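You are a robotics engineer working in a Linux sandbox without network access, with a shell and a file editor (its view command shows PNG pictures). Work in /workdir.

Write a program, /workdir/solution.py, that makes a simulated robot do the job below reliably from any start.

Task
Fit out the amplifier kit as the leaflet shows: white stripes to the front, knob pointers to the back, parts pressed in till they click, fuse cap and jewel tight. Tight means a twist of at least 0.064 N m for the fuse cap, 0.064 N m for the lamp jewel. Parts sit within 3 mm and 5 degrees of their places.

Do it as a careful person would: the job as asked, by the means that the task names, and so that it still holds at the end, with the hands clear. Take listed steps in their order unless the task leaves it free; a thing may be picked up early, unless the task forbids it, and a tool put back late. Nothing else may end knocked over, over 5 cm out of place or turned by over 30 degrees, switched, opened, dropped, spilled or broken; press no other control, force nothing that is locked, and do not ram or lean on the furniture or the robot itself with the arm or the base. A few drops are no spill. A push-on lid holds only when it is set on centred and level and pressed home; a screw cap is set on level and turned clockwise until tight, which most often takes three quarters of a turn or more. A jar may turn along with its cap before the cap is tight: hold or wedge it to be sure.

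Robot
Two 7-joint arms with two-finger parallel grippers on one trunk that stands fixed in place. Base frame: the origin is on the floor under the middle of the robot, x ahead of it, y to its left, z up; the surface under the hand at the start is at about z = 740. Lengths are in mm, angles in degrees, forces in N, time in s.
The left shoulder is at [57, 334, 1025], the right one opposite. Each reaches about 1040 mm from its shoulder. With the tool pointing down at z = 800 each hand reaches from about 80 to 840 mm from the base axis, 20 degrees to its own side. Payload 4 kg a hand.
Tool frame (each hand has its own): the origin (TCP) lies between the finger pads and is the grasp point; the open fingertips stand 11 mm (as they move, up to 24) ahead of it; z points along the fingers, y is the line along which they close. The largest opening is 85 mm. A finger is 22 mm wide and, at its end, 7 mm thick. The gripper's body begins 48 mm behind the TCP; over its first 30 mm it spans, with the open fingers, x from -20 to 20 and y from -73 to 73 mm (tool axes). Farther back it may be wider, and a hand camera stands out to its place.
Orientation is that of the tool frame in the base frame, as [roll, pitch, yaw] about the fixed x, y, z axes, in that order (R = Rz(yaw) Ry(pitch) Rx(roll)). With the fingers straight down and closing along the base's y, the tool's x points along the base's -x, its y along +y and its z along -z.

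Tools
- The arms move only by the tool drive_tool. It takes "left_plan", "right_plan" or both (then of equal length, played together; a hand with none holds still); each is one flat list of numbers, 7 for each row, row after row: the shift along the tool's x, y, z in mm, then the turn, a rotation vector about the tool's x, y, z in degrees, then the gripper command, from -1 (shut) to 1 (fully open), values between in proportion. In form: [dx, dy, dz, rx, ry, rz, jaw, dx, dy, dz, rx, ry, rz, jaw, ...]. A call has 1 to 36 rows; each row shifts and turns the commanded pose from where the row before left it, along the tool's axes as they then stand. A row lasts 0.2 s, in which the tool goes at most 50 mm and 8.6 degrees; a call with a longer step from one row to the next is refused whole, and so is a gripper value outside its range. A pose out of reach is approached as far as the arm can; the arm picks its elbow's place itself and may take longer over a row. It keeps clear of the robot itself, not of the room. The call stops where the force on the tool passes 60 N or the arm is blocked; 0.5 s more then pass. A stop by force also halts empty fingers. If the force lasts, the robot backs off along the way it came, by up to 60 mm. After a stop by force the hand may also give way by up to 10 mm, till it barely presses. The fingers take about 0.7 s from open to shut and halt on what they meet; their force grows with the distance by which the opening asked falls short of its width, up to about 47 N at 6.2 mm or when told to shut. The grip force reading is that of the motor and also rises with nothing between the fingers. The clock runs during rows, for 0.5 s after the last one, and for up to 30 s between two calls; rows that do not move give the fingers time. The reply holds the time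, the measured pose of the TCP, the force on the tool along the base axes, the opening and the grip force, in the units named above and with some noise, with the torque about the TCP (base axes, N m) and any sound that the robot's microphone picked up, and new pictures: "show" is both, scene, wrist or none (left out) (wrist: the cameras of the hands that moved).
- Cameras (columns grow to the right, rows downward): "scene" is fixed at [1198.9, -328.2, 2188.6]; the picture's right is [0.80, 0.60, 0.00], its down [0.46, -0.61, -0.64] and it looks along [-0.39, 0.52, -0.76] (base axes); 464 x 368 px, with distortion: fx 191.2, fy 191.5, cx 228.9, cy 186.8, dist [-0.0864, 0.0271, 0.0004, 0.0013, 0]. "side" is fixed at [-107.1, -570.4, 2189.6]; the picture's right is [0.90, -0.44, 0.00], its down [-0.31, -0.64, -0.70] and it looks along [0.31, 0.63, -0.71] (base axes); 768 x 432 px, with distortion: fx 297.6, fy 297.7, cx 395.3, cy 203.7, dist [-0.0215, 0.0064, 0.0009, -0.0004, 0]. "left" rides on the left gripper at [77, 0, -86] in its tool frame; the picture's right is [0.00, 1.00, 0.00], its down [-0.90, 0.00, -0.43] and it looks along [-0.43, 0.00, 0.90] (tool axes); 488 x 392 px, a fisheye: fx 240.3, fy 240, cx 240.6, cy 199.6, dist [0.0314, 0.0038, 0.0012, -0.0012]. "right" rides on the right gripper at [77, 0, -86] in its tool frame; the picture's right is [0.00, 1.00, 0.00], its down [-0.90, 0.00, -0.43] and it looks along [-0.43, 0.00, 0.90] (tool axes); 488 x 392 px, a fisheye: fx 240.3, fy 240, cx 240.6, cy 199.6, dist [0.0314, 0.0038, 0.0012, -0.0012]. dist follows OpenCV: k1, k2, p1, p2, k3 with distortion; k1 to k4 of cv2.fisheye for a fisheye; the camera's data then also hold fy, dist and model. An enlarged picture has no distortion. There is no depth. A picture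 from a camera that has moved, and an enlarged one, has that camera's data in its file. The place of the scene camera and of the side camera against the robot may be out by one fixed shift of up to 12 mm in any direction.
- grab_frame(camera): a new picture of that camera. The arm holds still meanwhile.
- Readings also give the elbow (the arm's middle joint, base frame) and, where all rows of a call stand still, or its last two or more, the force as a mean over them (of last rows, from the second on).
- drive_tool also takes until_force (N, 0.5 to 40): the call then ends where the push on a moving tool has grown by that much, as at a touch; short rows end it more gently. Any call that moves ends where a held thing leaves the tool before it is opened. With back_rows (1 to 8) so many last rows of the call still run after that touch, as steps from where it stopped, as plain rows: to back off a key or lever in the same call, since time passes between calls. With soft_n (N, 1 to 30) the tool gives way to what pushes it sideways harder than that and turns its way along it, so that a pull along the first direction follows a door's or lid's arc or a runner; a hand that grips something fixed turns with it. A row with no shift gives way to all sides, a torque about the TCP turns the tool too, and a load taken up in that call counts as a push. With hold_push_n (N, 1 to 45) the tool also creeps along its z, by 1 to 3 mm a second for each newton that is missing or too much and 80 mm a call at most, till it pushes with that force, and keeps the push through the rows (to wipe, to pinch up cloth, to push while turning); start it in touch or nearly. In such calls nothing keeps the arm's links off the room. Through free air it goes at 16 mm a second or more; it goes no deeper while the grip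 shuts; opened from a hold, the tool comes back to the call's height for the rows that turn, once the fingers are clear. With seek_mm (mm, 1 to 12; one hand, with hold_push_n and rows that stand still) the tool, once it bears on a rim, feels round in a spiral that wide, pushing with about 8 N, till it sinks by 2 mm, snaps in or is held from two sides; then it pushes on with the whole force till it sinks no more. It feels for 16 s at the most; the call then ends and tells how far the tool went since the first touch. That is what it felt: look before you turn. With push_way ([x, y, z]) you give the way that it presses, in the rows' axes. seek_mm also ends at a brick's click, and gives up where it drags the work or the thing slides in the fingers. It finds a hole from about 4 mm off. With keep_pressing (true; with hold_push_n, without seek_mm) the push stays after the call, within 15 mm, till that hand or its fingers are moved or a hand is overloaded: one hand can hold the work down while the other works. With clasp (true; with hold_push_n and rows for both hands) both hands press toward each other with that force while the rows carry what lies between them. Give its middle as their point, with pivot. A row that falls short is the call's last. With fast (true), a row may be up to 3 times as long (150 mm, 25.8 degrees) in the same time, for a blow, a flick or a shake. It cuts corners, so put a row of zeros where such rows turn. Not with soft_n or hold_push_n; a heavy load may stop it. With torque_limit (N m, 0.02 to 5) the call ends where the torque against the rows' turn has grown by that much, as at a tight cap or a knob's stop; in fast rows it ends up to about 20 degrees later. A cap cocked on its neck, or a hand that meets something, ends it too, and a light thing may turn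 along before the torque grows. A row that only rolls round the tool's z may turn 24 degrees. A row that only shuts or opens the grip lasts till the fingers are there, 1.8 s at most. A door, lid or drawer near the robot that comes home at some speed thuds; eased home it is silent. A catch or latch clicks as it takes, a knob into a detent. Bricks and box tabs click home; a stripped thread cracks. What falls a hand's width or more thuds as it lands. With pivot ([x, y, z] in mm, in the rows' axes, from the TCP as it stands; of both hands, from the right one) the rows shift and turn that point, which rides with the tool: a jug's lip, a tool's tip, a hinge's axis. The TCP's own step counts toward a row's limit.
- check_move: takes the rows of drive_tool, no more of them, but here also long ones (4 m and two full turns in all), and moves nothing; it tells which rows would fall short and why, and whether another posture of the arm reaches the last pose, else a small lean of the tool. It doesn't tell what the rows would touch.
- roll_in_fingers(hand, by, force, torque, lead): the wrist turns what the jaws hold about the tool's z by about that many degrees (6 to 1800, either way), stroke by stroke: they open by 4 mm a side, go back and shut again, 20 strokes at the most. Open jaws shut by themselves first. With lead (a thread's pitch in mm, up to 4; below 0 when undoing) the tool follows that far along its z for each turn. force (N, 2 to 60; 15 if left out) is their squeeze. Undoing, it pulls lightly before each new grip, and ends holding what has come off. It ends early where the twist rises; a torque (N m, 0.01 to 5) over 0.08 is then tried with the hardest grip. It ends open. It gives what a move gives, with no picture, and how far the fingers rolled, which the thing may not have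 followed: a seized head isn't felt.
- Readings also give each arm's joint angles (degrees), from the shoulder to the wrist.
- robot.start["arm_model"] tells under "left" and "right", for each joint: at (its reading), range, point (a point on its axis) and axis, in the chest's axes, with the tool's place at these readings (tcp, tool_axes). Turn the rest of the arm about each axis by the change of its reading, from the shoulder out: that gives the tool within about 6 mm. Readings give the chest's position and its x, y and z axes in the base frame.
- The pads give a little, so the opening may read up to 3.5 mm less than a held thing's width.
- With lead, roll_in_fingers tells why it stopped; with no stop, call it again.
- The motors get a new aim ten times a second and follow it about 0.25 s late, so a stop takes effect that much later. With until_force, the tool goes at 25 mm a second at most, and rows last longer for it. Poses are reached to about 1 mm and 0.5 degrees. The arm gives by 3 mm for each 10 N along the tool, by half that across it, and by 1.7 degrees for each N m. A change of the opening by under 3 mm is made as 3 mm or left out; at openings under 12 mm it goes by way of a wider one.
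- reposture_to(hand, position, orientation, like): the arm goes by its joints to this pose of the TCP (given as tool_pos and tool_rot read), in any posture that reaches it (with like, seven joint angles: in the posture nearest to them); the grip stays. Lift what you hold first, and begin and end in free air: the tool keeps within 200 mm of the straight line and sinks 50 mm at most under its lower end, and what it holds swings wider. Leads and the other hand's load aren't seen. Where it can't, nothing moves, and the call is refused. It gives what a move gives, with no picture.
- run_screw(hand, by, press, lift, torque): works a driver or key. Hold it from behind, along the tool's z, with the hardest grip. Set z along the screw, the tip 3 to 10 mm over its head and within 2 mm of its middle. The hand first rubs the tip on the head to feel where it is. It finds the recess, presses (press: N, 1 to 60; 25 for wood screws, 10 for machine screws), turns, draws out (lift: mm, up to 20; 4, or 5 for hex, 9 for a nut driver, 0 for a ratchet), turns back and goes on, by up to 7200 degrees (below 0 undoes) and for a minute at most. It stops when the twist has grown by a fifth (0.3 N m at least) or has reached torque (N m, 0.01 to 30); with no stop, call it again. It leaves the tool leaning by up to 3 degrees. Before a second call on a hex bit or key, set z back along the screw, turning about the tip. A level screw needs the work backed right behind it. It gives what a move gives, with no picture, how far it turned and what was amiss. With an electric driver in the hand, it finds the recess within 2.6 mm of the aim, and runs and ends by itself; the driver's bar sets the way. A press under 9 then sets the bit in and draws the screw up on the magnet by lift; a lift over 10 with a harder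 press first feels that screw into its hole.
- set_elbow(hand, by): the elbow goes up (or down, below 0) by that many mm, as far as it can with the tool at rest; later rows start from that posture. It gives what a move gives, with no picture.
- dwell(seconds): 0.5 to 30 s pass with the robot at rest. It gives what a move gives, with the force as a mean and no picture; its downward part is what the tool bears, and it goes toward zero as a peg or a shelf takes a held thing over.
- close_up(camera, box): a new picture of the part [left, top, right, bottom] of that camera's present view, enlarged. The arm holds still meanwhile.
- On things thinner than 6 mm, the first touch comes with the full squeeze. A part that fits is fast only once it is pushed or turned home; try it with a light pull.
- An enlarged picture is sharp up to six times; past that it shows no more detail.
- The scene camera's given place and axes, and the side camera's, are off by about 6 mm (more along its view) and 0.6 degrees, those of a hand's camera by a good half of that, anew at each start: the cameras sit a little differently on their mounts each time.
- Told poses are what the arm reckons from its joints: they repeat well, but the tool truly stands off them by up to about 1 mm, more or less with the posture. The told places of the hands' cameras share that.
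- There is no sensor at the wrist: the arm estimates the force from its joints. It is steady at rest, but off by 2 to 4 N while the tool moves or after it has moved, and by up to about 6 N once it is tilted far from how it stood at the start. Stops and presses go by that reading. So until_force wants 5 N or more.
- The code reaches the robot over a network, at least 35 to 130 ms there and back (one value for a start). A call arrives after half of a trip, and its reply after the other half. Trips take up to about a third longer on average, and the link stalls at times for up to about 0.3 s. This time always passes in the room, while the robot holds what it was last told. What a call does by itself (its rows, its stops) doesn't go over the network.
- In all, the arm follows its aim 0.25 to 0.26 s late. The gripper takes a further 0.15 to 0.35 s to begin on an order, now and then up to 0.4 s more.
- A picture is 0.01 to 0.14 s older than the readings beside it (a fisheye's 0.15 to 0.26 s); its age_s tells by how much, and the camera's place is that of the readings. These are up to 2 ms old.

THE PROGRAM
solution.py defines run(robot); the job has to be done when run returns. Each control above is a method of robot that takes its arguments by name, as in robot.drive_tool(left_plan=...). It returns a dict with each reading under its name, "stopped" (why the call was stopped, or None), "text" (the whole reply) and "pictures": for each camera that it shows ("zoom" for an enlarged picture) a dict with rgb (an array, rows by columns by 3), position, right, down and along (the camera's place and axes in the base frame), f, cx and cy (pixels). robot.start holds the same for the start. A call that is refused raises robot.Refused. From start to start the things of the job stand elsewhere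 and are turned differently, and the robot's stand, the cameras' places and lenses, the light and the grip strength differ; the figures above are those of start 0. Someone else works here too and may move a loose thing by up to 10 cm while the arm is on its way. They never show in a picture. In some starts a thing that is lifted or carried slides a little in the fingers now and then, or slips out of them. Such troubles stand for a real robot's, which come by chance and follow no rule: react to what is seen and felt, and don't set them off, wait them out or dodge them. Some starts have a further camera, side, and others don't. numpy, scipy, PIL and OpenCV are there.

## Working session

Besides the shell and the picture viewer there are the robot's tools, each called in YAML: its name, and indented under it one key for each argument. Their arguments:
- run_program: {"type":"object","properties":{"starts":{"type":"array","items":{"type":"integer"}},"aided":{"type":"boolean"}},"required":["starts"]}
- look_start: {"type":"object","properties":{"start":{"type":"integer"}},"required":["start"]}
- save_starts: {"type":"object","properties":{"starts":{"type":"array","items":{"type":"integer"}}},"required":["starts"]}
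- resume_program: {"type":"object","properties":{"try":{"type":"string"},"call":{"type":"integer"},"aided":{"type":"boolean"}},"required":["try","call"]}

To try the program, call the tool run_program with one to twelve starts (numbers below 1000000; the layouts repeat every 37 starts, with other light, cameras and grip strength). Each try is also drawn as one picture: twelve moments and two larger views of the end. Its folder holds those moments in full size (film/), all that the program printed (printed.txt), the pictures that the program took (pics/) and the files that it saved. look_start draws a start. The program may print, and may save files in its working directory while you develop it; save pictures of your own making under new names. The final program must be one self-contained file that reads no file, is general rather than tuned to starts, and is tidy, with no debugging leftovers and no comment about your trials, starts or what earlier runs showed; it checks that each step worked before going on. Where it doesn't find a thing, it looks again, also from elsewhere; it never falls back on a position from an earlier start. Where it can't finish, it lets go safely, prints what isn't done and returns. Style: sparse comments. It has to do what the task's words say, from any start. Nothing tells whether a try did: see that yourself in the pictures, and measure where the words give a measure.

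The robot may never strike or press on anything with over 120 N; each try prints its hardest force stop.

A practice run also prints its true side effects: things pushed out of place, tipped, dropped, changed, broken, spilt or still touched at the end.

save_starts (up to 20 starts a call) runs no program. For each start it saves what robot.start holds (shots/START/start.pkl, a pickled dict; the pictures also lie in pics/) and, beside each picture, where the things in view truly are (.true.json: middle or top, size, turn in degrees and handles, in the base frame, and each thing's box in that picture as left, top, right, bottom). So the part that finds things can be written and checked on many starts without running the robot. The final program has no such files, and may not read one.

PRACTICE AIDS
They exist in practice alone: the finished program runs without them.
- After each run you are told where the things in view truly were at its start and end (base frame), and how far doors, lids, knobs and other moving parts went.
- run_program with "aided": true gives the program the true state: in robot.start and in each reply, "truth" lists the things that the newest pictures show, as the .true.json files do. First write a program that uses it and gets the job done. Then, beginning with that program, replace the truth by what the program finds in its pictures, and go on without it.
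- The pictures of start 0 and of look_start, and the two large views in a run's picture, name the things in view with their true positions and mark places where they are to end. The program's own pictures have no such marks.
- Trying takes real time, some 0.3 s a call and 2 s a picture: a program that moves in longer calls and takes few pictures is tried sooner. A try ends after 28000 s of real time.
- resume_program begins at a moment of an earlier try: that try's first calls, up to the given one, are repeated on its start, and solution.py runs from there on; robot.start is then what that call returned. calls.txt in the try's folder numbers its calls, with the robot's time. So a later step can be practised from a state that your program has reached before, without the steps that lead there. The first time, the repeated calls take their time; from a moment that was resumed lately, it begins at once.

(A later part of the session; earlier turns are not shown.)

```bash
cd /workdir; cat src/d_arm.py src/e_plan.py
```

```text
# ---------------------------------------------------------------- the arms

SHOULDER, UPPER_ARM, FOREARM, WRIST, REACH = np.array([60., 332., 1025.]), 420.8, 314.4, 309.5, 728.
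JOINT_LIMITS = np.array([175, 126, 175, 145, 175, 117, 175])
CAMERA, ACROSS, DOWN = np.array([77., 0., -86.]), np.array([0., 1., 0.]), np.diag([1., -1., -1.])


def attitude(yaw, lean):
    """The tool pointing down with its camera toward `yaw`, then leant by a level rotation vector."""
    return Rotation.from_rotvec(lean, degrees=True).as_matrix() @ rot(UP, yaw) @ DOWN


def yaw_and_lean(R):
    lean = unit(np.cross(-UP, R[:, 2])) * np.degrees(np.arccos(np.clip(-R[2, 2], -1, 1)))
    return bearing(rot(lean, -1) @ R[:, 0]), lean


def joints(side, p, R, swivel=30.):
    """Joint angles for tool poses, and how far the wrist is from the shoulder."""
    mirror = np.array([1., side, 1.])
    R = R * mirror[:, None] * mirror
    to_wrist = p * mirror - WRIST * R[:, :, 2] - SHOULDER
    far = np.linalg.norm(to_wrist, axis=1)
    u, length = unit(to_wrist), np.clip(far, 120, 734)[:, None]
    v = unit(UP - u * u[:, 2:])
    k = (UPPER_ARM ** 2 - FOREARM ** 2 + length ** 2) / (2 * length)
    elbow = k * u + np.sqrt(UPPER_ARM ** 2 - k ** 2) * (heading(swivel)[0] * v + heading(swivel)[1] * np.cross(v, u))
    q, frame = [], np.eye(3)
    for link in (unit(elbow), unit(length * u - elbow), R[:, :, 2]):
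        local = (link[:, None] @ frame)[:, 0]
        q += [bearing(local), np.degrees(np.arccos(np.clip(local[:, 2], -1, 1)))]
        frame = frame @ rot(UP, q[-2]) @ rot(ACROSS, q[-1])
    return np.stack([-q[0], *q[1:], bearing((-R[:, None, :, 0] @ frame)[:, 0])], 1), far


def penalty(x, least, enough):
    return np.where(x < least, np.inf, ramp(x, enough, least) ** 2)


def strain(side, p, R):
    """The cost of holding tool poses: infinite out of reach, small well within it."""
    q, far = joints(side, p, R)
    room = (JOINT_LIMITS - abs(q)).min(1)
    return (8 * penalty(REACH - far, 0, 30) + 15 * penalty(room, 6, 25) + 15 * penalty(far, 300, 400)
            + 15 * penalty(q[:, 5], 12, 30))


def within_reach(side, p, R):
    """The poses, drawn level toward the shoulder where they are too far from it."""
    to_wrist = p - WRIST * R[:, :, 2] - SHOULDER * (1, side, 1)
    spare = np.sqrt(np.maximum(REACH ** 2 - to_wrist[:, 2] ** 2, 1)) - np.hypot(*to_wrist.T[:2])
    return p + np.minimum(spare, 0)[:, None] * unit(to_wrist * (1, 1, 0))


def fingertip(width):
    return np.interp(width, (0, 20, 40, 60, 85), (24, 24.2, 22.9, 19, 11))


def hand_shape(width, play=0.):
    """The gripper, opened by `play` beyond that width, as balls (x, y, z, radius) in the tool frame."""
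    h, tip = (width + play) / 2, fingertip(width)
    finger = np.vstack([
        grid(np.linspace(-11, 11, 5), (h, h + 7), [tip], [0]), grid((-11, 11), (h, h + 7), tip - np.r_[6, 13, 24], [0]),
        grid((-7, 0, 7), [h + 13], tip - np.r_[7, 20, 33], [0]), grid((-7, 7), (h + 10, h + 23), [tip - 46], [7.5]),
        grid((-12, 12), [h / 2 + 6], [-42], [7]), grid((-7, 7), [h / 2 + 40], [-45], [8]),
        grid((-8, 8), (12, 34, 56), [-68], [13]), [(-40, 9, -92, 14), (58, 25, -150, 28)]])
    body = np.vstack([grid([0], [0], np.arange(-125, -350, -45), [48]), [(86, 0, -98, 21), (55, 0, -105, 20)]])
    return np.vstack([finger, finger * (1, -1, 1, 1), body])


def distances(balls, p, R, obstacles, margin):
    """For each obstacle near the balls at those poses: their distances beside it and above it, and their radii."""
    x, y, z = (p[:, :, None] + R @ balls[:, :3].T).astype(np.float32).transpose(1, 0, 2)
    size = balls[:, 3].astype(np.float32)
    low, bounds = (z - size).min(0), np.array([(x - size).min(), (y - size).min(), (x + size).max(), (y + size).max()])
    for cx, cy, yaw, hx, hy, radius, top in np.asarray(obstacles, np.float32):
        near, reach = low < top + margin, np.hypot(hx, hy) + radius + margin
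        if near.any() and bounds[0] - reach < cx < bounds[2] + reach and bounds[1] - reach < cy < bounds[3] + reach:
            c, s, _ = heading(yaw)
            u, v = x[:, near] - cx, y[:, near] - cy
            beside = np.hypot(np.maximum(abs(c * u + s * v) - hx, 0), np.maximum(abs(c * v - s * u) - hy, 0)) - radius
            yield np.maximum(beside, 0), z[:, near] - top, size[near]


def crowding(balls, p, R, obstacles, least=1., enough=9.):
    """The cost of coming straight down to the poses: infinite where something is in the way."""
    cost = np.zeros(len(p))
    for beside, above, size in distances(balls, p, R, obstacles, enough):
        cost += penalty((np.hypot(beside, np.maximum(above, 0)) - size).min(1), least, enough) ** 2
    return 30 * cost


def headroom(balls, p, R, obstacles, margin):
    """How far the poses have to rise to pass over everything."""
    return max([0.] + [np.where(beside - size < margin, margin + size - above, 0).max()
                       for beside, above, size in distances(balls, p, R, obstacles, margin)])


class Trouble(Exception):
    """A step did not go as planned."""


class Hand:
    def __init__(self, job, index):
        self.job, self.robot, self.index = job, job.robot, index
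        self.name, self.side = (('left', 1), ('right', -1))[index]
        self.lens, self.camera = self.robot.start['pictures'][self.name], Camera()
        self.opening = float(self.reading('grip_width'))
        self.held = None            # the part between the fingers, in the tool frame
        self.misses = []            # (point, how far from it this hand's camera saw the landmark there)

    def reading(self, key):
        return np.array(self.job.reply[f'{self.name}_{key}'], float)

    @property
    def p(self):
        return self.reading('tool_pos')

    @property
    def R(self):
        return Rotation.from_euler('xyz', self.reading('tool_rot'), degrees=True).as_matrix()

    @property
    def width(self):
        return float(self.reading('grip_width'))

    @property
    def shape(self):
        balls = hand_shape(max(self.width, self.opening))
        if self.held:
            radius, length = self.held.kind.radius, self.held.kind.length
            centres = self.held.foot + np.linspace(0.6 * radius, length - 0.6 * radius, 8)[:, None] * self.held.axis
            balls = np.vstack([balls, np.c_[centres, np.full(8, radius)]])
        return balls

    @property
    def carried(self):
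        return self.held.moved(self.p, self.R)

    def closed_on(self, part):
        return -3.5 < self.width - part.kind.grip[1] < 2.5

    def pose_for(self, goal):
        """The tool pose that brings the held part there."""
        R = goal.frame @ self.held.frame.T
        return goal.foot - R @ self.held.foot, R

    def rows(self, poses, stride=45., swing=8., start=None):
        """Rows that lead from the start, or the present pose, through the poses."""
        (p, R), rows = start or (self.p, self.R), []
        for p1, R1 in poses:
            turn = Rotation.from_matrix(R.T @ R1).as_rotvec(degrees=True)
            roll = np.linalg.norm(np.r_[p1 - p, turn[:2]]) < 1e-6
            n = int(max(np.linalg.norm(p1 - p) / stride, np.linalg.norm(turn) / (23 if roll else swing))) + 1
            rows += [np.r_[(p1 - p) / n @ R @ rot(turn, i / n), turn / n] for i in range(n)]
            p, R = p1, R1
        return rows

    def plan(self, rows):
        jaw = np.clip(self.opening / 42.5 - 1, -1, 1)
        return {f'{self.name}_plan': [round(float(x), 5) for row in rows for x in (*row, jaw)]}

    def drive(self, rows, still=0, **options):
        """Plays the rows; tells why they were cut short, if they were."""
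        rows = list(rows) + [np.zeros(6)] * still
        for i in range(0, len(rows), 36):
            self.job.note(self.robot.drive_tool(**self.plan(rows[i:i + 36]), **options))
            if self.job.reply['stopped']:
                break
        return self.job.reply['stopped']

    def move(self, p, R=None, stride=45., still=2, **options):
        return self.drive(self.rows([(p, self.R if R is None else R)], stride), still, **options)

    def settle(self, p, R, stride=45.):
        for _ in range(3):
            if self.move(p, R, stride):
                raise Trouble(f"the {self.name} hand was stopped: {self.job.reply['stopped']}")
            if np.linalg.norm(self.p - p) < 0.3 and np.linalg.norm(self.R - R) < 0.008:
                return
        if np.linalg.norm(self.p - p) > 1.5 or np.linalg.norm(self.R - R) > 0.04:
            raise Trouble(f'the {self.name} hand falls short of its pose')

    def grip(self, opening):
        self.opening = opening
        self.drive([], 2)

    def route(self, p, R, obstacles, margin):
        """The better of the two ways round to a pose, as level waypoints above everything."""
        (yaw0, lean0), (yaw1, lean1), routes = yaw_and_lean(self.R), yaw_and_lean(R), []
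        short = wrap(yaw1 - yaw0)
        for turn in (short, short - np.copysign(360, short)):
            n = int(max(np.linalg.norm(p - self.p) / 44, np.hypot(turn, np.linalg.norm(lean1 - lean0)) / 7.8)) + 2
            t = np.linspace(0, 1, n)[:, None]
            ps, Rs = self.p + t * (p - self.p), attitude(yaw0 + t[:, 0] * turn, lean0 + t * (lean1 - lean0))
            ps[:, 2] = max(p[2], self.p[2])
            for _ in range(2):
                ps[:, 2] += headroom(self.shape, within_reach(self.side, ps, Rs), Rs, obstacles, margin)
            ps = within_reach(self.side, ps, Rs)
            q, _ = joints(self.side, ps, Rs)
            routes.append((1e3 * (abs(np.diff(q[:, 6])).max() > 180) + n + ps[0, 2] / 20, ps, Rs))
        return min(routes, key=lambda route: route[0])[1:]

    def travel(self, p, R, obstacles):
        """Up, across and straight down to the pose."""
        ps, Rs = self.route(p, R, obstacles, 22)
        up, down = (np.linspace(a, (*a[:2], ps[0, 2]), int((ps[0, 2] - a[2]) / 45) + 2) for a in (self.p, p))
        up, down = ([(a, b) for a in within_reach(self.side, line, b[None])[1:]]
                    for line, b in ((up, self.R), (down[::-1], R)))
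        poses = up + list(zip(ps, Rs)) + down[:-1] + [(p, R)]
        poses.insert(len(up) + len(ps), (ps[-1], R))
        if not self.can_follow(poses):
            self.pass_through(up)
            ps, _ = self.route(p, R, obstacles, 75)
            self.pass_through([(ps[0], self.R)])
            self.reposture(ps[-1], R)
            poses = [(ps[-1], R)] + down[:-1] + [(p, R)]
        self.pass_through(poses)
        if np.linalg.norm(self.p - p) > 0.5 or np.linalg.norm(self.R - R) > 0.012:
            self.settle(p, R)

    def can_follow(self, poses):
        rows = self.rows(poses[::-len(poses) // 30][::-1], 4000, 180)
        return 'fall short' not in self.robot.check_move(**self.plan(rows))['text']

    def pass_through(self, poses, still=2, start=None):
        if self.drive(self.rows(poses, 49, 8.5, start), still):
            raise Trouble(f"the {self.name} hand was stopped: {self.job.reply['stopped']}")

    def reposture(self, p, R):
        like = joints(self.side, p[None], R[None])[0][0]
        try:
            self.job.note(self.robot.reposture_to(
                hand=self.name, position=p.tolist(), like=like.tolist(),
                orientation=Rotation.from_matrix(R).as_euler('xyz', degrees=True).tolist()))
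        except self.robot.Refused as refusal:
            raise Trouble(f'the {self.name} arm cannot get there: {refusal}')

    def pixel(self, points):
        """Where points of the tool frame lie in the hand camera's fisheye picture."""
        c = (points - CAMERA) @ np.array([[0, 1, 0], [-0.903, 0, -0.429], [-0.429, 0, 0.903]]).T
        angle = np.arctan2(np.hypot(c[..., 0], c[..., 1]), c[..., 2])[..., None]
        radius = self.lens['f'] * angle * (1 + self.lens['dist'][0] * angle ** 2)
        return (self.lens['cx'], self.lens['cy']) + radius * unit(c[..., :2])

    def shoot(self, box):
        rows, columns = self.lens['rgb'].shape[:2]
        box = np.clip(box, 0, (columns - 1, rows - 1) * 2).astype(int).tolist()
        return View(self.robot.close_up(camera=self.name, box=box)['pictures']['zoom'], self.camera)

    def look(self, point, size):
        """An enlarged picture of the space `size` mm across round the point."""
        local = (point - self.p) @ self.R
        half = np.clip(self.lens['f'] * np.arctan(size / 2 / np.linalg.norm(local - CAMERA)), 40, 160)
        middle = np.clip(self.pixel(local), half, np.array(self.lens['rgb'].shape[1::-1]) - 1 - half)
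        return self.shoot(np.r_[middle - half, middle + half])

    def look_wide(self):
        """An enlarged picture of all that the fingers leave free."""
        u, v = self.pixel(np.array([0, 0, fingertip(self.width) + 12]))
        return self.shoot((u - v / 2 - 10, 0, u + v / 2 + 10, v + 20))


# ---------------------------------------------------------------- choosing grips

SPINS = np.arange(0., 360, 5)
SPIN_SUMS = np.add.outer(np.arange(len(SPINS)), np.arange(len(SPINS))) % len(SPINS)
PLAY, REGRIP = 8., 14.


def holds_for(kind, upright):
    """Rows of (tilt against the part's axis, reach of the fingertips past it, cost)."""
    height, _, lowest = kind.grip
    rows = set()
    for tilt in range(-40, 41, 4) if upright else [s * t for s in (-1, 1) for t in range(30, 106, 5)]:
        c, s, _ = heading(abs(tilt))
        room = (height - lowest - 11 * s) / max(c, 0.01)
        for depth in {min(d, room) for d in ((20, 9) if upright else (12, 8, 5, 3))}:
            if depth >= 2.5:
                rows.add((tilt, depth, 0.3 * abs(tilt) * upright + 20 / depth))
    return np.array(sorted(rows))


def tool_poses(part, holds, spins):
    """The tool's poses on the part, by hold and spin about the part's axis."""
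    height, width, _ = part.kind.grip
    R = part.frame @ rot(UP, spins) @ DOWN @ rot(ACROSS, -holds[:, 0])[:, None]
    return part.foot + height * part.axis + (holds[:, 1, None, None] - fingertip(width)) * R[..., 2], R


def grip_costs(part, holds, obstacles):
    """The cost of having a hand on the part, by hand, hold and spin."""
    p, R = tool_poses(part, holds, SPINS)
    costs, chosen = np.full((2, *p.shape[:2]), np.inf), R[..., 2, 2] < -0.3
    p, R = p[chosen], R[chosen]
    reach = np.array([strain(side, p, R) + 0.3 * strain(side, p + 90 * UP, R) for side in (1, -1)])
    able = np.isfinite(reach).any(0)
    if able.any():
        reach[:, able] += crowding(hand_shape(part.kind.grip[1], PLAY), p[able], R[able], obstacles)
    costs[:, chosen] = reach
    return costs


@dataclass
class Leg:
    """One carry: which hand holds the part how, and the pose that it is brought to."""
    cost: float
    hand: int
    hold: np.ndarray
    spin: float
    goal: Part


class Carries:
    """The cheapest carry between two poses, for each turn of the part about its axis."""

    def __init__(self, start, end, holds):
        self.total = (start + holds[:, 2:])[:, :, None] + end[:, :, SPIN_SUMS]
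        self.costs, self.holds = self.total.min((0, 1, 3)), holds

    def leg(self, costs, goal):
        turn = int(costs.argmin())
        hand, hold, spin = np.unravel_index(self.total[:, :, turn].argmin(), self.total[:, :, turn].shape)
        mark = rot(goal.axis, SPINS[turn]) @ goal.frame[:, 0]
        return Leg(costs[turn], int(hand), self.holds[hold], SPINS[spin], replace(goal, mark=mark))


def free_spots(bench, part, near, count):
    """Clear places on the mat in front of the kit, the nearest first."""
    spots = grid(np.arange(320, 661, 56), np.arange(-540, 541, 60), [TABLE + 3])
    spots = spots[np.isfinite(crowding(np.array([[0, 0, 65, 64.]]), spots, np.eye(3),
                                       [row[:6] + (900,) for row in bench.obstacles(part) if row[6] > TABLE]))]
    picked = []
    for spot in sorted(spots - 3 * UP, key=lambda spot: np.linalg.norm(spot - near)):
        if len(picked) < count and all(np.linalg.norm(spot - other) > 110 for other in picked):
            picked.append(spot)
    return picked


def stops_for(bench, part, target):
    """Places where the part can stand on its way."""
    if part.kind.plug:
        stops = [Part(part.name, hole, UP) for hole in bench.holes]
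        return [stop for stop in stops if not any(stop.overlaps(other) for other in bench.parts if other is not part)]
    if part.name == 'fuse':
        return [Part('fuse', bench.stand.at(0, 0, TRAY_FLOOR), UP)]
    return [Part(part.name, spot, UP) for spot in free_spots(bench, part, (part.foot + target.foot) / 2, 5)]


def plan_leg(bench, part, target):
    """The next carry on the part's cheapest way home: straight there, or by way of a stop for a new grip."""
    kind, obstacles = part.kind, bench.obstacles(part)
    holds, usual = holds_for(kind, part.upright), holds_for(kind, True)
    start, end = grip_costs(part, holds, obstacles), grip_costs(target, usual, obstacles)
    end += (abs(wrap(SPINS)) > 45) * (7 if kind.plug else 2)    # from the front, the camera sees stripe and dials
    legs = [Leg(np.inf, 0, holds[0], 0, target)]
    if part.upright or part.name == 'fuse':
        direct = Carries(start, end if part.upright else grip_costs(target, holds, obstacles), holds)
        legs.append(direct.leg(direct.costs + np.where(kind.keyed * SPINS > 0, np.inf, 0), target))
    if legs[-1].cost < REGRIP + 8:
        return legs[-1]

    stops = []
    for stop in stops_for(bench, part, target):
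        there = grip_costs(stop, usual, obstacles)
        onward = Carries(there, end, usual).costs
        onward = np.roll(onward[::-1], 1) if kind.keyed and part.upright else onward.min()
        there = there if part.upright else grip_costs(stop, holds, obstacles)
        first = Carries(start, there, holds)
        legs.append(first.leg(first.costs + REGRIP + np.minimum(onward, 150), stop))
        stops.append(there + REGRIP + np.min(onward))

    if not part.upright and stops and min(leg.cost for leg in legs) > 4 * REGRIP:
        for spot, yaw in product(free_spots(bench, part, np.r_[450, 0.7 * part.foot[1], TABLE], 2), range(0, 360, 60)):
            stop = laid(part.name, spot, yaw)
            there = grip_costs(stop, holds, obstacles)
            onward = (there.min(2) + np.min(stops, (0, 3)) + holds[:, 2]).min()
            first = Carries(start, there, holds)
            legs.append(first.leg(first.costs + REGRIP + onward, stop))
    return min(legs, key=lambda leg: leg.cost)


def plan_strokes(bench, part, ranges):
    """The hand, hold, first spin and range of spins that turn the part in its place most easily."""
    holds = holds_for(part.kind, True)
    costs = grip_costs(part, holds, bench.obstacles(part)) + holds[:, 2:]
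    best = (np.inf,)
    for steps in np.array(ranges) // 5:
        worst = costs[:, :, SPIN_SUMS[:steps + 1]].max(2) + 200 / steps
        hand, hold, spin = np.unravel_index(worst.argmin(), worst.shape)
        best = min(best, (worst[hand, hold, spin], int(hand), hold, SPINS[spin] + SPINS[steps], SPINS[steps]))
    if not np.isfinite(best[0]):
        raise Trouble(f'no hand can turn the {part.name}')
    return best[1], holds[best[2]], best[3], best[4]
```

```bash
cd /workdir; cat src/f_eyes.py src/g_job.py
```

```text
# ---------------------------------------------------------------- looking round

class Station:
    """The robot at its bench, and what it has seen there."""

    def __init__(self, robot):
        self.robot, self.reply, self.heard = robot, robot.start, ''
        self.hands, self.bench = [Hand(self, 0), Hand(self, 1)], Bench()
        self.dice = np.random.default_rng(0)

    def note(self, reply):
        self.reply = reply
        self.heard += str(reply.get('heard') or '')

    def go(self, hand, p, R):
        self.park(self.hands[1 - hand.index])
        unseen = [(0, 0, 0, 2000, 2000, 0, 828)] * int(np.linalg.norm((p - hand.p)[:2]) > 60)
        hand.travel(p, R, self.bench.obstacles() + unseen)

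    def park(self, hand):
        p = np.array([380., 460. * hand.side, 1010.])
        if np.linalg.norm(hand.p - p) > 20:
            hand.travel(p, attitude(90. * hand.side, np.zeros(3)), self.bench.obstacles())

    def face(self, point, azimuth, slant, distance, hands=None, yaw=None, part=None):
        """Brings a camera to where it sees the point from about that side, slant and distance; returns its hand."""
        n, obstacles, best = 1500, self.bench.obstacles(), (np.inf,)
        for spread in (1, 2.5, 4):
            miss = self.dice.normal(size=(n, 6)) * spread
            away = rot(UP, azimuth + 15 * miss[:, 0]) @ rot(ACROSS, slant + 6 * miss[:, 1]) @ UP
            eye = point + away * distance * np.exp(0.12 * miss[:, 2:3])
            turn = self.dice.uniform(0, 360, n) if yaw is None else yaw + 15 * miss[:, 3]
            R = attitude(turn, np.c_[12 * miss[:, 4:], np.zeros(n)])
            p = eye - R @ CAMERA
            aside = self.hands[0].pixel(((point - p)[:, None] @ R)[:, 0]) - (240, 135)
            cost = (miss[:, :3] ** 2).sum(1) + 0.3 * (miss[:, 3:] ** 2).sum(1) + ((aside / (60, 45)) ** 2).sum(1)
            keep = np.argsort(cost)[:400]
            p, R, away, cost = p[keep], R[keep], away[keep], cost[keep]
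            if part:
                sight = (point + away[:, None] * np.arange(part.kind.radius, 150, 6)[:, None]).reshape(-1, 3)
                hidden = crowding(np.zeros((1, 4)), sight, np.eye(3), self.bench.obstacles(part), 0.5, 14)
                cost += np.minimum(hidden.reshape(len(p), -1).max(1), 30) / 2
            for hand in hands or self.hands:
                total = (cost + 0.5 * strain(hand.side, p, R) + crowding(hand.shape, p, R, obstacles, 15, 30)
                         + np.linalg.norm(p - hand.p, axis=1) / 200 + np.linalg.norm(R - hand.R, axis=(1, 2)))
                k = total.argmin()
                best = min(best, (total[k], hand, p[k], R[k]), key=lambda option: option[0])
            if best[0] < 15 * spread:
                break
        if not np.isfinite(best[0]):
            raise Trouble('no camera gets a view of the place')
        self.go(*best[1:])
        return best[1]

    def sweep(self):
        """Wide pictures of the whole table."""
        views = []
        for hand in self.hands:
            views += [self.face(np.array([x, y * hand.side, TABLE]), 180, slant, 350, [hand]).look_wide() for x, y, slant
                      in ((470, 500, 3), (700, 500, 18), (700, 290, 18), (470, 290, 3), (470, 80, 3), (700, 80, 18))]
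            hand.camera.balance(views[-6:])
        return views

    def find_chassis(self, views):
        fits = [adjust(views, frame, 10) for _, frame in find_frames('chassis', views, 320, 360)[:4]]
        chassis, count = max(fits, key=lambda fit: fit[1])
        if count >= 5:
            self.bench.chassis = chassis
        return count >= 5

    def survey(self):
        """Finds the chassis, the boards and the parts, and learns how the cameras are mounted."""
        bench = self.bench
        for _ in range(3):
            wide = self.sweep()
            score, block, tray = find_boards(wide)
            if self.find_chassis(wide) and score > 0.6:
                break
        else:
            raise Trouble('the kit was not found')
        bench.block, bench.tray = block, tray
        bench.mark_back()
        bench.parts = [Part('rectifier', frame.at(x, y, TRAY_FLOOR), UP)
                       for frame in (block, tray) for x, y in PITCH * grid((-1, 0, 1), (-1, 0, 1))]
        sockets, near = [], {}
        for hand in self.hands[::-1]:
            sockets += self.study_chassis(hand)
            frame = max((block, tray), key=lambda frame: frame.origin[1] * hand.side)
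            middle = frame.at(0, 0, 770)
            near[frame is tray] = [self.face(middle, side, 22, 270, [hand]).look(middle, 270) for side in (140, 220)]
        for reach in (8, 3):
            bench.chassis, _ = adjust(wide + sockets, bench.chassis, reach, [hand.camera for hand in self.hands])
        for view in near[0] + near[1]:
            view.correct()
        for hand, views in zip(self.hands, (sockets[3:], sockets[:3])):
            for view in views:
                self.note_misses(hand, view)

        bench.block, bench.tray, bench.parts = refit('block', near[0], block)[1], refit('tray', near[1], tray)[1], []
        bench.find_stand(near[1])
        bench.admit([part for name in KINDS if KINDS[name].plug for part in bench.in_holes(name, near[0])]
                    + bench.in_holes('fuse', near[1]))
        bench.admit([part for name in bench.missing() if not KINDS[name].plug
                     for part in bench.guesses(name, near[1], bench.tray.origin, 96, False, 6)], 0.72)
        for part in bench.parts:
            part.mark = clear_mark(part, near[not part.kind.plug]) if part.kind.keyed else None
        self.search(wide + near[0] + near[1])

    def study_chassis(self, hand):
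        """Pictures of the sockets with the hand turned three ways, which shows how its camera is mounted."""
        near = min((self.bench.chassis.at(x, 0, SOCKET_TOP) for x in (-60, 0, 60)),
                   key=lambda point: np.linalg.norm(point - SHOULDER * (1, hand.side, 1)))
        return [self.face(near, 180 if k == 0 else yaw, slant, distance, [hand], yaw).look(near, 220)
                for k, (yaw, slant, distance) in enumerate(((150 * hand.side, 20, 260), (60 * hand.side, 8, 190),
                                                            (-70 * hand.side, 8, 190)))]

    def note_misses(self, hand, view):
        seen = sightings(view, self.bench.chassis, 4)
        hand.misses += [(point, point - self.bench.chassis.at(*mark)) for mark, point in seen]
        return len(seen)

    def check_chassis(self):
        """Sees whether the chassis still stands where it did, and follows it if not."""
        bench, was = self.bench, self.bench.chassis
        points = [was.at(x, -60, DECK) for x in (-50, 50)]
        chassis, count = adjust([self.face(point, was.yaw - 90, 12, 280).look(point, 260) for point in points], was, 14)
        if count < 3 and self.find_chassis(self.sweep()):
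            chassis = bench.chassis
        if max(np.linalg.norm(chassis.at(x, 0, 0) - was.at(x, 0, 0)) for x in (-160, 160)) > 2:
            bench.chassis = chassis
            bench.parts = [replace(bench.target(part.home), fast=part.fast) if part.home else part
                           for part in bench.parts]
            for hand in self.hands:
                hand.misses = []

    def search(self, views, middle=np.array([600., 0., 0.]), half=(288, 608)):
        """Takes a close look at whatever in the pictures resembles a part that is not accounted for."""
        bench, tried = self.bench, []
        for guess in bench.candidates(bench.missing(), views, middle, half, 5):
            known = any(map(guess.overlaps, bench.parts + [other for other in tried if other.name == guess.name]))
            if guess.name in bench.missing() and guess.score > 0.33 and not known and len(tried) < 12:
                tried.append(guess)
                bench.admit([self.examine(guess)])
        bench.mark_back()

    def examine(self, guess):
        """The part's pose and score from two close pictures; of one that lies, both ways round are tried."""
        name, middle, steps = guess.name, guess.middle, (3, 1.5, 0.6, 0.3)
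        if guess.upright:
            sides, guesses = (140, 220), [guess]
        else:
            yaw = bearing(guess.axis)
            sides = sorted(yaw + np.array([25, 155, 205, 335]), key=lambda side: heading(side)[0])[:2]
            guesses = [laid(name, np.r_[middle[:2], self.bench.level(middle)], yaw + turn) for turn in (0, 180)]
        views = [self.face(middle, side, 32, 230, part=guess).look(middle, guess.kind.length + 60) for side in sides]
        fits = [(fit.score - 0.12 * free, fit) for free in (False, True)
                for fit in (fitted(guess, views, steps, free) for guess in guesses)]
        part = max(fits, key=lambda fit: fit[0])[1]
        part.mark = clear_mark(part, views) if part.upright and part.kind.keyed else None
        return part

    def look_for(self, name, near):
        """Searches round the point for a part that has gone, then the whole table."""
        near = near * (1, 1, 0) + TABLE * UP
        views = [self.face(near, side, 15, 310).look(near, 380) for side in (120, 240)]
        self.search(views, near, 144)
        if name in self.bench.missing():
            self.search(self.sweep())

    def find_mark(self, part):
        """Looks at an upright part from one side after another till its stripe shows squarely."""
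        base, first = part.foot + 20 * UP, 180 if part.mark is None else bearing(part.mark)
        for turn in (0, 70, -70, 140, -140):
            side = first + turn if part.mark is None else bearing(part.mark)
            view = self.face(base, side, 38, 210, part=part).look(part.middle, part.kind.length + 30)
            fit = fitted(part, [view], (1.2, 0.6, 0.3, 0.15))
            part.mark = clear_mark(fit, [view]) if fit.score > 0.5 else None
            if part.mark is not None and (part.name == 'knob' or part.mark @ unit((view.eye - base) * (1, 1, 0)) > 0.6):
                break
        return part.mark is not None


# ---------------------------------------------------------------- the job

class Job(Station):
    def __init__(self, robot):
        super().__init__(robot)
        self.last_seen, self.source = {}, None

    def fit(self, place):
        """Brings a part to that place and makes it fast; tells whether that worked."""
        troubles = 0
        for _ in range(14):
            try:
                part = next((part for part in self.bench.parts if part.home == place), None)
                if not part:
                    self.carry(*self.choose(self.bench.target(place)))
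                elif part.fast or troubles == 6:
                    return part.fast
                elif part.name in SCREWED:
                    self.screw(part)
                else:
                    self.fasten(part)
            except Trouble as trouble:
                print(f'{place[0]}: {trouble}')
                self.recover()
                troubles += 1
                if troubles == 6:
                    break
        return False

    def choose(self, target):
        """A loose part for the target, and its next carry."""
        bench, name = self.bench, target.name
        if name in bench.missing():
            self.look_for(name, self.last_seen.get(name, bench.chassis.origin))
        loose = [part for part in bench.parts if part.name == name and not part.home]
        for part in sorted(loose, key=lambda part: (not part.upright, part.foot[0] // 30, abs(part.foot[1]))):
            if part.upright and part.kind.keyed and part.mark is None and not self.find_mark(part):
                self.lose(part, 'its mark is not to be seen')
            leg = plan_leg(bench, part, target)
            if np.isfinite(leg.cost):
                return part, leg
        if loose:
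            self.lose(loose[0], 'no grip reaches it')
        raise Trouble('none is to be seen')

    def lose(self, part, why):
        self.bench.parts.remove(part)
        self.last_seen[part.name] = part.middle
        raise Trouble(why)

    def hover(self, hand, p, R):
        """Goes to just above the pose, clear of everything."""
        self.go(hand, p + UP * headroom(hand.shape, p[None], R[None], self.bench.obstacles(), 16), R)

    def carry(self, part, leg):
        hand = self.hands[leg.hand]
        self.take(hand, part, leg.hold, leg.spin)
        self.bench.parts.remove(part)
        self.source = replace(part, home=None)
        self.put(hand, leg.goal)

    def reach_for(self, hand, part, hold, spin):
        """Brings the open fingers down round the part, after a last look at it."""
        def pose():
            return [x[0, 0] for x in tool_poses(part, hold[None], [spin])]
        hand.opening = part.kind.grip[1] + PLAY
        self.hover(hand, *pose())
        view = hand.look(part.middle, part.kind.length + 40)
        fit = fitted(part, [view], (1.2, 0.6, 0.3, 0.15))
        self.log_fit(part, fit, view)
        if fit.score > 0.5 and np.linalg.norm(fit.middle - part.middle) < (2 if part.home else 5):
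            part.foot, part.axis = fit.foot, fit.axis
        elif not part.home:
            self.lose(part, 'it is not where it was')
        p, R = pose()
        hand.settle(np.r_[p[:2], hand.p[2]], R)
        if hand.move(p, R, until_force=8) and np.linalg.norm(hand.p - p) > 1.5:
            self.lose(part, 'the fingers met something on the way down')

    def take(self, hand, part, hold, spin):
        self.reach_for(hand, part, hold, spin)
        held = part.moved(-hand.p @ hand.R, hand.R.T)
        hand.grip(0)
        if not hand.closed_on(part):
            self.lose(part, f'the fingers closed to {hand.width} mm')
        hand.held = replace(held, foot=held.foot * (1, 0, 1), axis=unit(held.axis * (1, 0, 1)))
        self.offset = self.seen_slide(hand)[0]

    def seen_slide(self, hand):
        """How far along its axis the held part appears from where it is taken to be, and the picture."""
        part, slides = hand.carried, np.arange(-16, 16, 0.25)
        view = hand.look(part.middle, part.kind.length + 40)
        scores = agreement(part.name, [view], part.foot[None], part.axis[None], np.outer(slides, part.axis), 0.6)[0]
        return slides[(scores - 0.003 * abs(slides)).argmax()], view

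    def check_hold(self, hand):
        """Follows the part if it has slid or turned in the fingers; tells whether its mark was seen."""
        if not hand.closed_on(hand.held):
            raise Trouble('it slipped out of the fingers')
        slide, view = self.seen_slide(hand)
        hand.held.foot = hand.held.foot + (slide - self.offset) * hand.held.axis
        part = hand.carried
        if not part.kind.keyed or not part.upright:
            return False
        mark = clear_mark(fitted(part, [view], (0.5, 0.2, 0.1)), [view])
        if mark is None or part.kind.plug and mark @ unit((view.eye - part.foot) * (1, 1, 0)) < 0.55:
            return False
        hand.held.mark = mark @ hand.R
        return True

    def aim(self, hand, goal):
        """The goal, corrected by where this hand's camera sees, and saw, the sockets and dials round it."""
        fresh = self.note_misses(hand, hand.look(goal.foot, 240))
        if not hand.misses:
            return goal
        points, misses = np.array(hand.misses).transpose(1, 0, 2)
        weights = 0.8 ** np.arange(len(points))[::-1] / (1 + (np.linalg.norm(points - goal.foot, axis=1) / 60) ** 2)
        weights[:len(points) - fresh] *= 0.3
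        return replace(goal, foot=goal.foot + weights @ misses / weights.sum())

    def put(self, hand, goal):
        """Carries the held part to the goal, sets it in, and presses it home if that is its place."""
        self.hover(hand, *hand.pose_for(goal))
        self.check_hold(hand)
        aimed, height = self.aim(hand, goal) if goal.home else goal, hand.p[2]
        for _ in range(3):
            p, R = hand.pose_for(aimed)
            hand.settle(np.r_[p[:2], height], R)
            self.heard = ''
            if self.set_in(hand, aimed):
                break
            hand.move(np.r_[hand.p[:2], height], stride=10)
            self.check_hold(hand)
        else:
            raise Trouble('it does not go in')
        goal = replace(goal, mark=None if not goal.home else goal.mark)
        if goal.home and goal.name not in SCREWED:
            goal.fast = goal.name == 'fuse' or self.press(hand, goal, not goal.kind.keyed or self.check_hold(hand))
        self.release(hand)
        self.bench.parts.append(goal)

    def push(self, hand, force, **options):
        hand.drive([], 8, hold_push_n=force, push_way=(-UP @ hand.R).tolist(), **options)

    def set_in(self, hand, goal):
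        """Lets the held part down into its place, feeling round if it catches; tells whether it got there."""
        def gap():
            return hand.carried.foot[2] - goal.foot[2]
        p, R = hand.pose_for(goal)
        if goal.home:
            depth = goal.kind.rim - goal.kind.seat
        else:
            depth = SPIGOT * (goal.upright and (goal.name == 'fuse' or goal.foot[2] < self.bench.level(goal.foot) - 6))
        if not hand.move(p + (depth + 5) * UP, R, still=0, until_force=8):
            hand.move(p - 3 * UP, R, stride=2.5, until_force=8)
        if not depth:
            return abs(gap()) < 5
        if gap() > 0.35 * depth:
            self.push(hand, 10, seek_mm=3)
        if gap() > 0.35 * depth + 1.5:
            self.check_hold(hand)
        return gap() < 0.35 * depth + 1.5

    def press(self, hand, goal, mark_seen):
        """Trues up the held part's mark, then presses till it clicks; tells whether it did."""
        part = hand.carried
        miss = wrap(bearing(goal.mark) - bearing(part.mark))
        if 'snap' not in self.heard and part.kind.keyed and mark_seen and abs(miss) > 1:
            hand.move(part.foot + rot(UP, miss) @ (hand.p - part.foot), rot(UP, miss) @ hand.R)
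        for force in (25, 35, 45, 45):
            if mark_seen and 'snap' not in self.heard:
                self.push(hand, force)
        return 'snap' in self.heard

    def fasten(self, part):
        """Presses home a part that stands loose in its place, after a look at its mark."""
        if part.kind.keyed and not self.find_mark(part):
            self.lose(part, 'its mark is not to be seen')
        index, hold, spin, _ = plan_strokes(self.bench, part, [20])
        hand = self.hands[index]
        self.take(hand, part, hold, spin - 10)
        self.heard = ''
        part.fast = part.name == 'fuse' or self.press(hand, self.bench.target(part.home), True)
        self.release(hand)
        if not part.fast:
            raise Trouble('it does not click')

    def release(self, hand):
        hand.grip(hand.width + PLAY)
        hand.held = None

    def screw(self, part):
        """Turns the part clockwise, stroke by stroke, till the fingers slip on it."""
        index, hold, spin, sweep = plan_strokes(self.bench, part, (20, 30, 45, 60, 90, 120))
        hand = self.hands[index]
        self.reach_for(hand, part, hold, spin)
        poses = list(zip(*(x[0] for x in tool_poses(part, hold[None], np.linspace(spin, spin - sweep, 7)))))

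        def twist(poses, readings):
            total, step = 0, 6 // readings
            for k in range(0, 6, step):
                hand.pass_through(poses[k + 1:k + step + 1] if hold[0] else [poses[k + step]], 0, poses[k])
                lever = np.cross(hand.p - part.foot, hand.reading('wrist_force')) / 1000
                total += (hand.reading('wrist_torque') + lever)[2]
            return total / readings
        tight = 0
        for stroke in range(int(1800 / sweep)):
            hand.grip(0)
            if not hand.closed_on(part):
                self.lose(part, f'the fingers closed to {hand.width} mm')
            readings = 6 if tight else 2
            torque = twist(poses, readings)
            hand.grip(part.kind.grip[1] + PLAY)
            torque -= twist(poses[::-1], readings)
            self.log('stroke', part.name, stroke * sweep, sweep, hold[0], readings, round(torque, 2))
            tight = tight + 1 if torque > 0.15 else 0
            if tight == 2:
                part.fast = True
                return
        raise Trouble('it does not come tight')

    def recover(self):
        """Puts back what a hand still holds, opens the hands, and checks the chassis if no part is astray."""
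        for hand in self.hands:
            if hand.opening == 0:
                hand.drive([], 4)
            if hand.held and hand.closed_on(hand.held):
                try:
                    self.put(hand, self.source)
                except Trouble:
                    self.last_seen[hand.held.name] = hand.carried.middle
                    hand.move(hand.p - 250 * UP * hand.closed_on(hand.held), until_force=8)
            elif hand.held:
                self.last_seen[hand.held.name] = hand.carried.middle
            if hand.opening == 0:
                self.release(hand)
        if not self.bench.missing():
            self.check_chassis()

    def log(self, *args):
        pass

    def log_fit(self, *args):
        pass


def run(robot):
    job = Job(robot)
    job.survey()
    undone = [place for step in STEPS for place in step if not job.fit(place)]
    for hand in job.hands:
        job.park(hand)
    print('not done:', undone)
```

```bash
cd /workdir; cat dev/h_log.py dev/build.sh dev/tr.py dev/sv.py dev/mont.py dev/draw.py; ls runs | tail -30; ls runs/026_start0 | head -30
```

```text
import pickle, time, traceback, functools, resource
np.set_printoptions(precision=2, suppress=True, linewidth=250)
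NM={'rectifier valve':'rectifier','output valve':'output','plug-in capacitor':'capacitor','preamp valve':'preamp','valve shield':'shield','mains fuse':'fuse','control knob':'knob','fuse cap':'cap','lamp jewel':'jewel'}
class D: calls=0; truth=[]; job=None; f=None; ev=None; t=0; t0=time.time(); views=[]
def L(*a):
    if D.f is None: D.f=open('log.txt','w')
    print(f'{D.calls:4d} {D.t:6.1f}',*a,file=D.f,flush=True)
def EV(kind,**k):
    if D.ev is None: D.ev=open('events.pkl','wb')
    pickle.dump(dict(kind=kind,call=D.calls,truth=D.truth,**k),D.ev); D.ev.flush()
def ppack(p): return None if p is None else (p.name,p.foot,p.axis,p.mark,p.home)
def bpack(b): return dict(parts=[ppack(p) for p in b.parts],frames=[f and (f.origin,f.yaw) for f in (b.chassis,b.block,b.tray,b.stand)],back=b.back)
class Proxy:
    def __init__(s,r): s.r=r; s.start=r.start; s.Refused=r.Refused
    def __getattr__(s,n):
        def call(**k):
            D.calls+=1; r=getattr(s.r,n)(**k); D.t=r.get('t',D.t)
            if n=='close_up': D.truth=r.get('truth',[])
            if n=='reposture_to': L('   reposture',k['hand'],np.array(k['position']))
            if n=='drive_tool' and (r['stopped'] or r.get('heard') or 'hold_push_n' in k):
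                h='left' if 'left_plan' in k else 'right'
                L('   drive',*[f'{a[:5]}={b}' for a,b in k.items() if 'plan' not in a and a!='push_way'],np.array(r[h+'_tool_pos']),'F',np.array(r[h+'_wrist_force']),'w',r[h+'_grip_width'],r.get('heard') or '',(r['stopped'] or '').split(': ')[-1][:45])
            return r
        return call
def near(p):
    c=[(np.linalg.norm(np.array(t['centre'])-p.middle),i) for i,t in enumerate(D.truth) if NM.get(t['name'])==p.name]
    return D.truth[min(c)[1]] if c and min(c)[0]<25 else None
def vs(p,R=np.eye(3)):
    t=near(p)
    if not t: return 'no truth'
    m='' if p.mark is None or not p.kind.keyed or not p.upright else f" dyaw {wrap(bearing(p.mark)-t['yaw']+90):.0f}"
    return f"err {np.round((p.middle-t['centre'])@R,1)} tilt {t['tilt']}/{np.degrees(np.arccos(np.clip(p.axis[2],-1,1))):.0f}{m}"
def after(cls,name):
    def deco(g):
        f=getattr(cls,name)
        @functools.wraps(f)
        def w(*a,**k):
            n=len(D.views); r=f(*a,**k); g(r,D.views[n:],*a,**k); return r
        setattr(cls,name,w)
    return deco
_shoot=Hand.shoot
def shoot(self,box):
    v=_shoot(self,box); D.views.append(dict(call=D.calls,hand=self.index,fix=self.camera.fix.copy(),cast=self.camera.cast.copy(),p=self.p,R=self.R,w=self.width)); return v
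Hand.shoot=shoot
def log(self,*a): L(*a)
Job.log=log
def log_fit(self,part,fit,view): L('  reach',part.name,f'{fit.score:.2f}','moved',np.round(fit.middle-part.middle,1),vs(fit)); EV('reach',views=D.views[-1:],part=ppack(part),fit=ppack(fit),score=fit.score)
Job.log_fit=log_fit
@after(Station,'survey')
def _(r,V,st):
    b=st.bench; L('survey',*[f'{f.origin[:2].round()}{f.yaw:.0f}' for f in (b.chassis,b.block,b.tray)],'missing',b.missing(),' '.join(f"{p.name[:3]}{'' if p.upright else '_L'}:{p.score:.2f}" for p in b.parts),'back',round(b.back),round(time.time()-D.t0))
    EV('survey',views=V,fixes=[(h.camera.fix,h.camera.cast) for h in st.hands],**bpack(b))
@after(Station,'examine')
def _(r,V,st,p): L(' examine',p.name,f'{p.score:.2f}->{r.score:.2f}',r.middle.round(1),r.axis,vs(r)); EV('examine',views=V,guess=ppack(p),part=ppack(r),score=r.score)
_se=Station.search
def se(st,views,*a): EV('search',views=D.views[-len(views):],args=a,**bpack(st.bench)); L(' search',st.bench.missing(),len(views)); return _se(st,views,*a)
Station.search=se
@after(Station,'find_mark')
def _(r,V,st,p): L(' mark',p.name,r,len(V),vs(p)); EV('mark',views=V,part=ppack(p))
@after(Station,'check_chassis')
def _(r,V,st): L(' chassis',st.bench.chassis)
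@after(Job,'choose')
def _(r,V,st,t): p,l=r; L('LEG',t.home,'LR'[l.hand],l.hold[:2],'spin',l.spin,f'cost {l.cost:.0f}','home' if l.goal.home else f'stop {l.goal.foot.round()} {l.goal.axis}'); EV('leg',part=ppack(p),goal=ppack(l.goal),**bpack(st.bench))
@after(Job,'take')
def _(r,V,st,h,p,*a): L('  took w',h.width,'off',st.offset,vs(h.carried,h.R)); EV('took',views=V[-1:],held=ppack(h.held))
_ch=Job.check_hold
def ch(st,h):
    was=replace(h.held); r=_ch(st,h); L('  hold w',h.width,r,'slide',round((h.held.foot-was.foot)@was.axis,1),'was',vs(was.moved(h.p,h.R),h.R),'| now',vs(h.carried,h.R)); EV('hold',views=D.views[-1:],held=ppack(was),now=ppack(h.held)); return r
Job.check_hold=ch
@after(Job,'aim')
def _(r,V,st,h,g): L('  aim',(r.foot-g.foot)[:2]); EV('aim',views=V,goal=ppack(g))
@after(Job,'set_in')
def _(r,V,st,h,g): L('  set_in',r,'off',(h.carried.foot-g.foot).round(1))
def look_back(st,h,g,tag):
    st.hover(h,h.p,h.R); h.look(g.middle,g.kind.length+40); L('  '+tag,g.name,g.fast,vs(g),round(time.time()-D.t0)); EV(tag,views=D.views[-1:],goal=ppack(g))
@after(Job,'put')
def _(r,V,st,h,g): look_back(st,h,st.bench.parts[-1],'put')
@after(Job,'screw')
def _(r,V,st,g): look_back(st,min(st.hands,key=lambda h:np.linalg.norm(h.p-g.foot)),g,'screwed')
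_rec=Job.recover
def rec(st):
    L('TROUBLE',traceback.format_exc().strip().split('\n')[-1].split('Trouble: ')[-1]); _rec(st)
Job.recover=rec
_run=run
def run(robot):
    try: _run(Proxy(robot))
    except BaseException: L(traceback.format_exc()); print(traceback.format_exc()[-200:])
    L('end',round(time.time()-D.t0),'cpu',round(time.process_time()),'MB',resource.getrusage(resource.RUSAGE_SELF).ru_maxrss//1000)
#!/bin/bash
cd /workdir; cat src/[a-y]_*.py > dev/main.py
if [ "$1" == "final" ]; then cp dev/main.py solution.py; else cat dev/main.py ${1:+dev/$1} > solution.py; fi
import numpy as np
from scipy.spatial.transform import Rotation
NM={'rectifier valve':'rectifier','output valve':'output','plug-in capacitor':'capacitor','preamp valve':'preamp','valve shield':'shield','mains fuse':'fuse','control knob':'knob','fuse cap':'cap','lamp jewel':'jewel'}
def match(part,T):
    c=[(np.linalg.norm(np.array(t['centre'])-part.middle),i) for i,t in enumerate(T) if NM.get(t['name'])==part.name]
    if not c: return None,None
    d,i=min(c); return d,T[i]
from mont import *
from main import *
from draw import draw
from truth import truth
from tr import *
import time,sys,glob
np.set_printoptions(precision=2,suppress=True,linewidth=170)
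def survey(s):
    D=pickle.load(open(sorted(glob.glob(f'/workdir/runs/*_start{s}/survey.pkl'))[-1],'rb'))
    C=[Camera(),Camera()]; C[0].fix,C[1].fix=D['mounts']
    V={k:[View(p,C[h]) for h,p in D[k]] for k in ('wide','cal','near')}
    C[0].balance(V['wide'][:6]); C[1].balance(V['wide'][6:])
    b=Bench(); b.chassis=Frame(*D['chassis'])
    return b,V
import cv2,numpy as np,pickle
def mont(ims,cols,size=488,out='/workdir/dev/a.png',flip=False,gain=1.0):
    t=[]
    for a in ims:
        if flip: a=a[::-1,::-1]
        h,w=a.shape[:2]; s=size/max(h,w)
        b=cv2.resize(np.ascontiguousarray(a),(int(w*s),int(h*s)),interpolation=cv2.INTER_CUBIC if s>1 else cv2.INTER_AREA)
        if b.ndim==2: b=np.dstack([b]*3)
        c=np.zeros((size,size,3),np.uint8); c[:b.shape[0],:b.shape[1]]=np.clip(b*gain,0,255); t.append(c)
    while len(t)%cols: t.append(np.zeros_like(t[0]))
    a=np.vstack([np.hstack(t[i:i+cols]) for i in range(0,len(t),cols)])
    cv2.imwrite(out,a[...,::-1])
def load(f):
    return [list(s['pictures'].values())[0] for s in pickle.load(open(f,'rb'))]
import numpy as np, cv2
from main import *
def draw(view, items, scale=1, gain=None):
    im=view.rgb.astype(float); im=np.clip(im*(gain or 215/np.percentile(im,99)),0,255).astype(np.uint8)
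    im=cv2.resize(im,None,fx=scale,fy=scale,interpolation=cv2.INTER_CUBIC)
    for it in items:
        name,foot,axis=it[:3]
        P,l,w=outline(name,view,np.array([foot],float),np.array([axis],float)); uv=(view.project(P[0])+0.5)*scale-0.5
        for (x,y),b,ww in zip(uv,l[0],w[0].sum(-1)):
            if ww<=1e-4: continue
            if b<BINS:
                a=b*np.pi/BINS; d=np.array([-np.sin(a),np.cos(a)])*2.5
                cv2.line(im,tuple(((np.r_[x,y]-d)*16).astype(int).tolist()),tuple(((np.r_[x,y]+d)*16).astype(int).tolist()),(0,255,255),1,cv2.LINE_AA,4)
            else: cv2.circle(im,(int(x),int(y)),1,(255,0,255),-1)
        if len(it)>3:
            x,y=(view.project(np.array(foot,float))+0.5)*scale; cv2.putText(im,it[3],(int(x)-20,int(y)-8),0,0.4,(255,255,0),1,cv2.LINE_AA)
    return im
015_start36
016_start36
017_start36
018_start36
019_start36
020_start36
021_start36
022_start16
023_start16
024_start0
024_start16
024_start20
024_start22
024_start23
024_start3
024_start4
024_start7
025_start1
025_start16
025_start30
026_start0
026_start16
026_start18
026_start22
026_start23
026_start3
026_start30
026_start4
026_start6
026_start7
calls.txt
events.pkl
film
film.png
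log.txt
pics
printed.txt
solution.py
```

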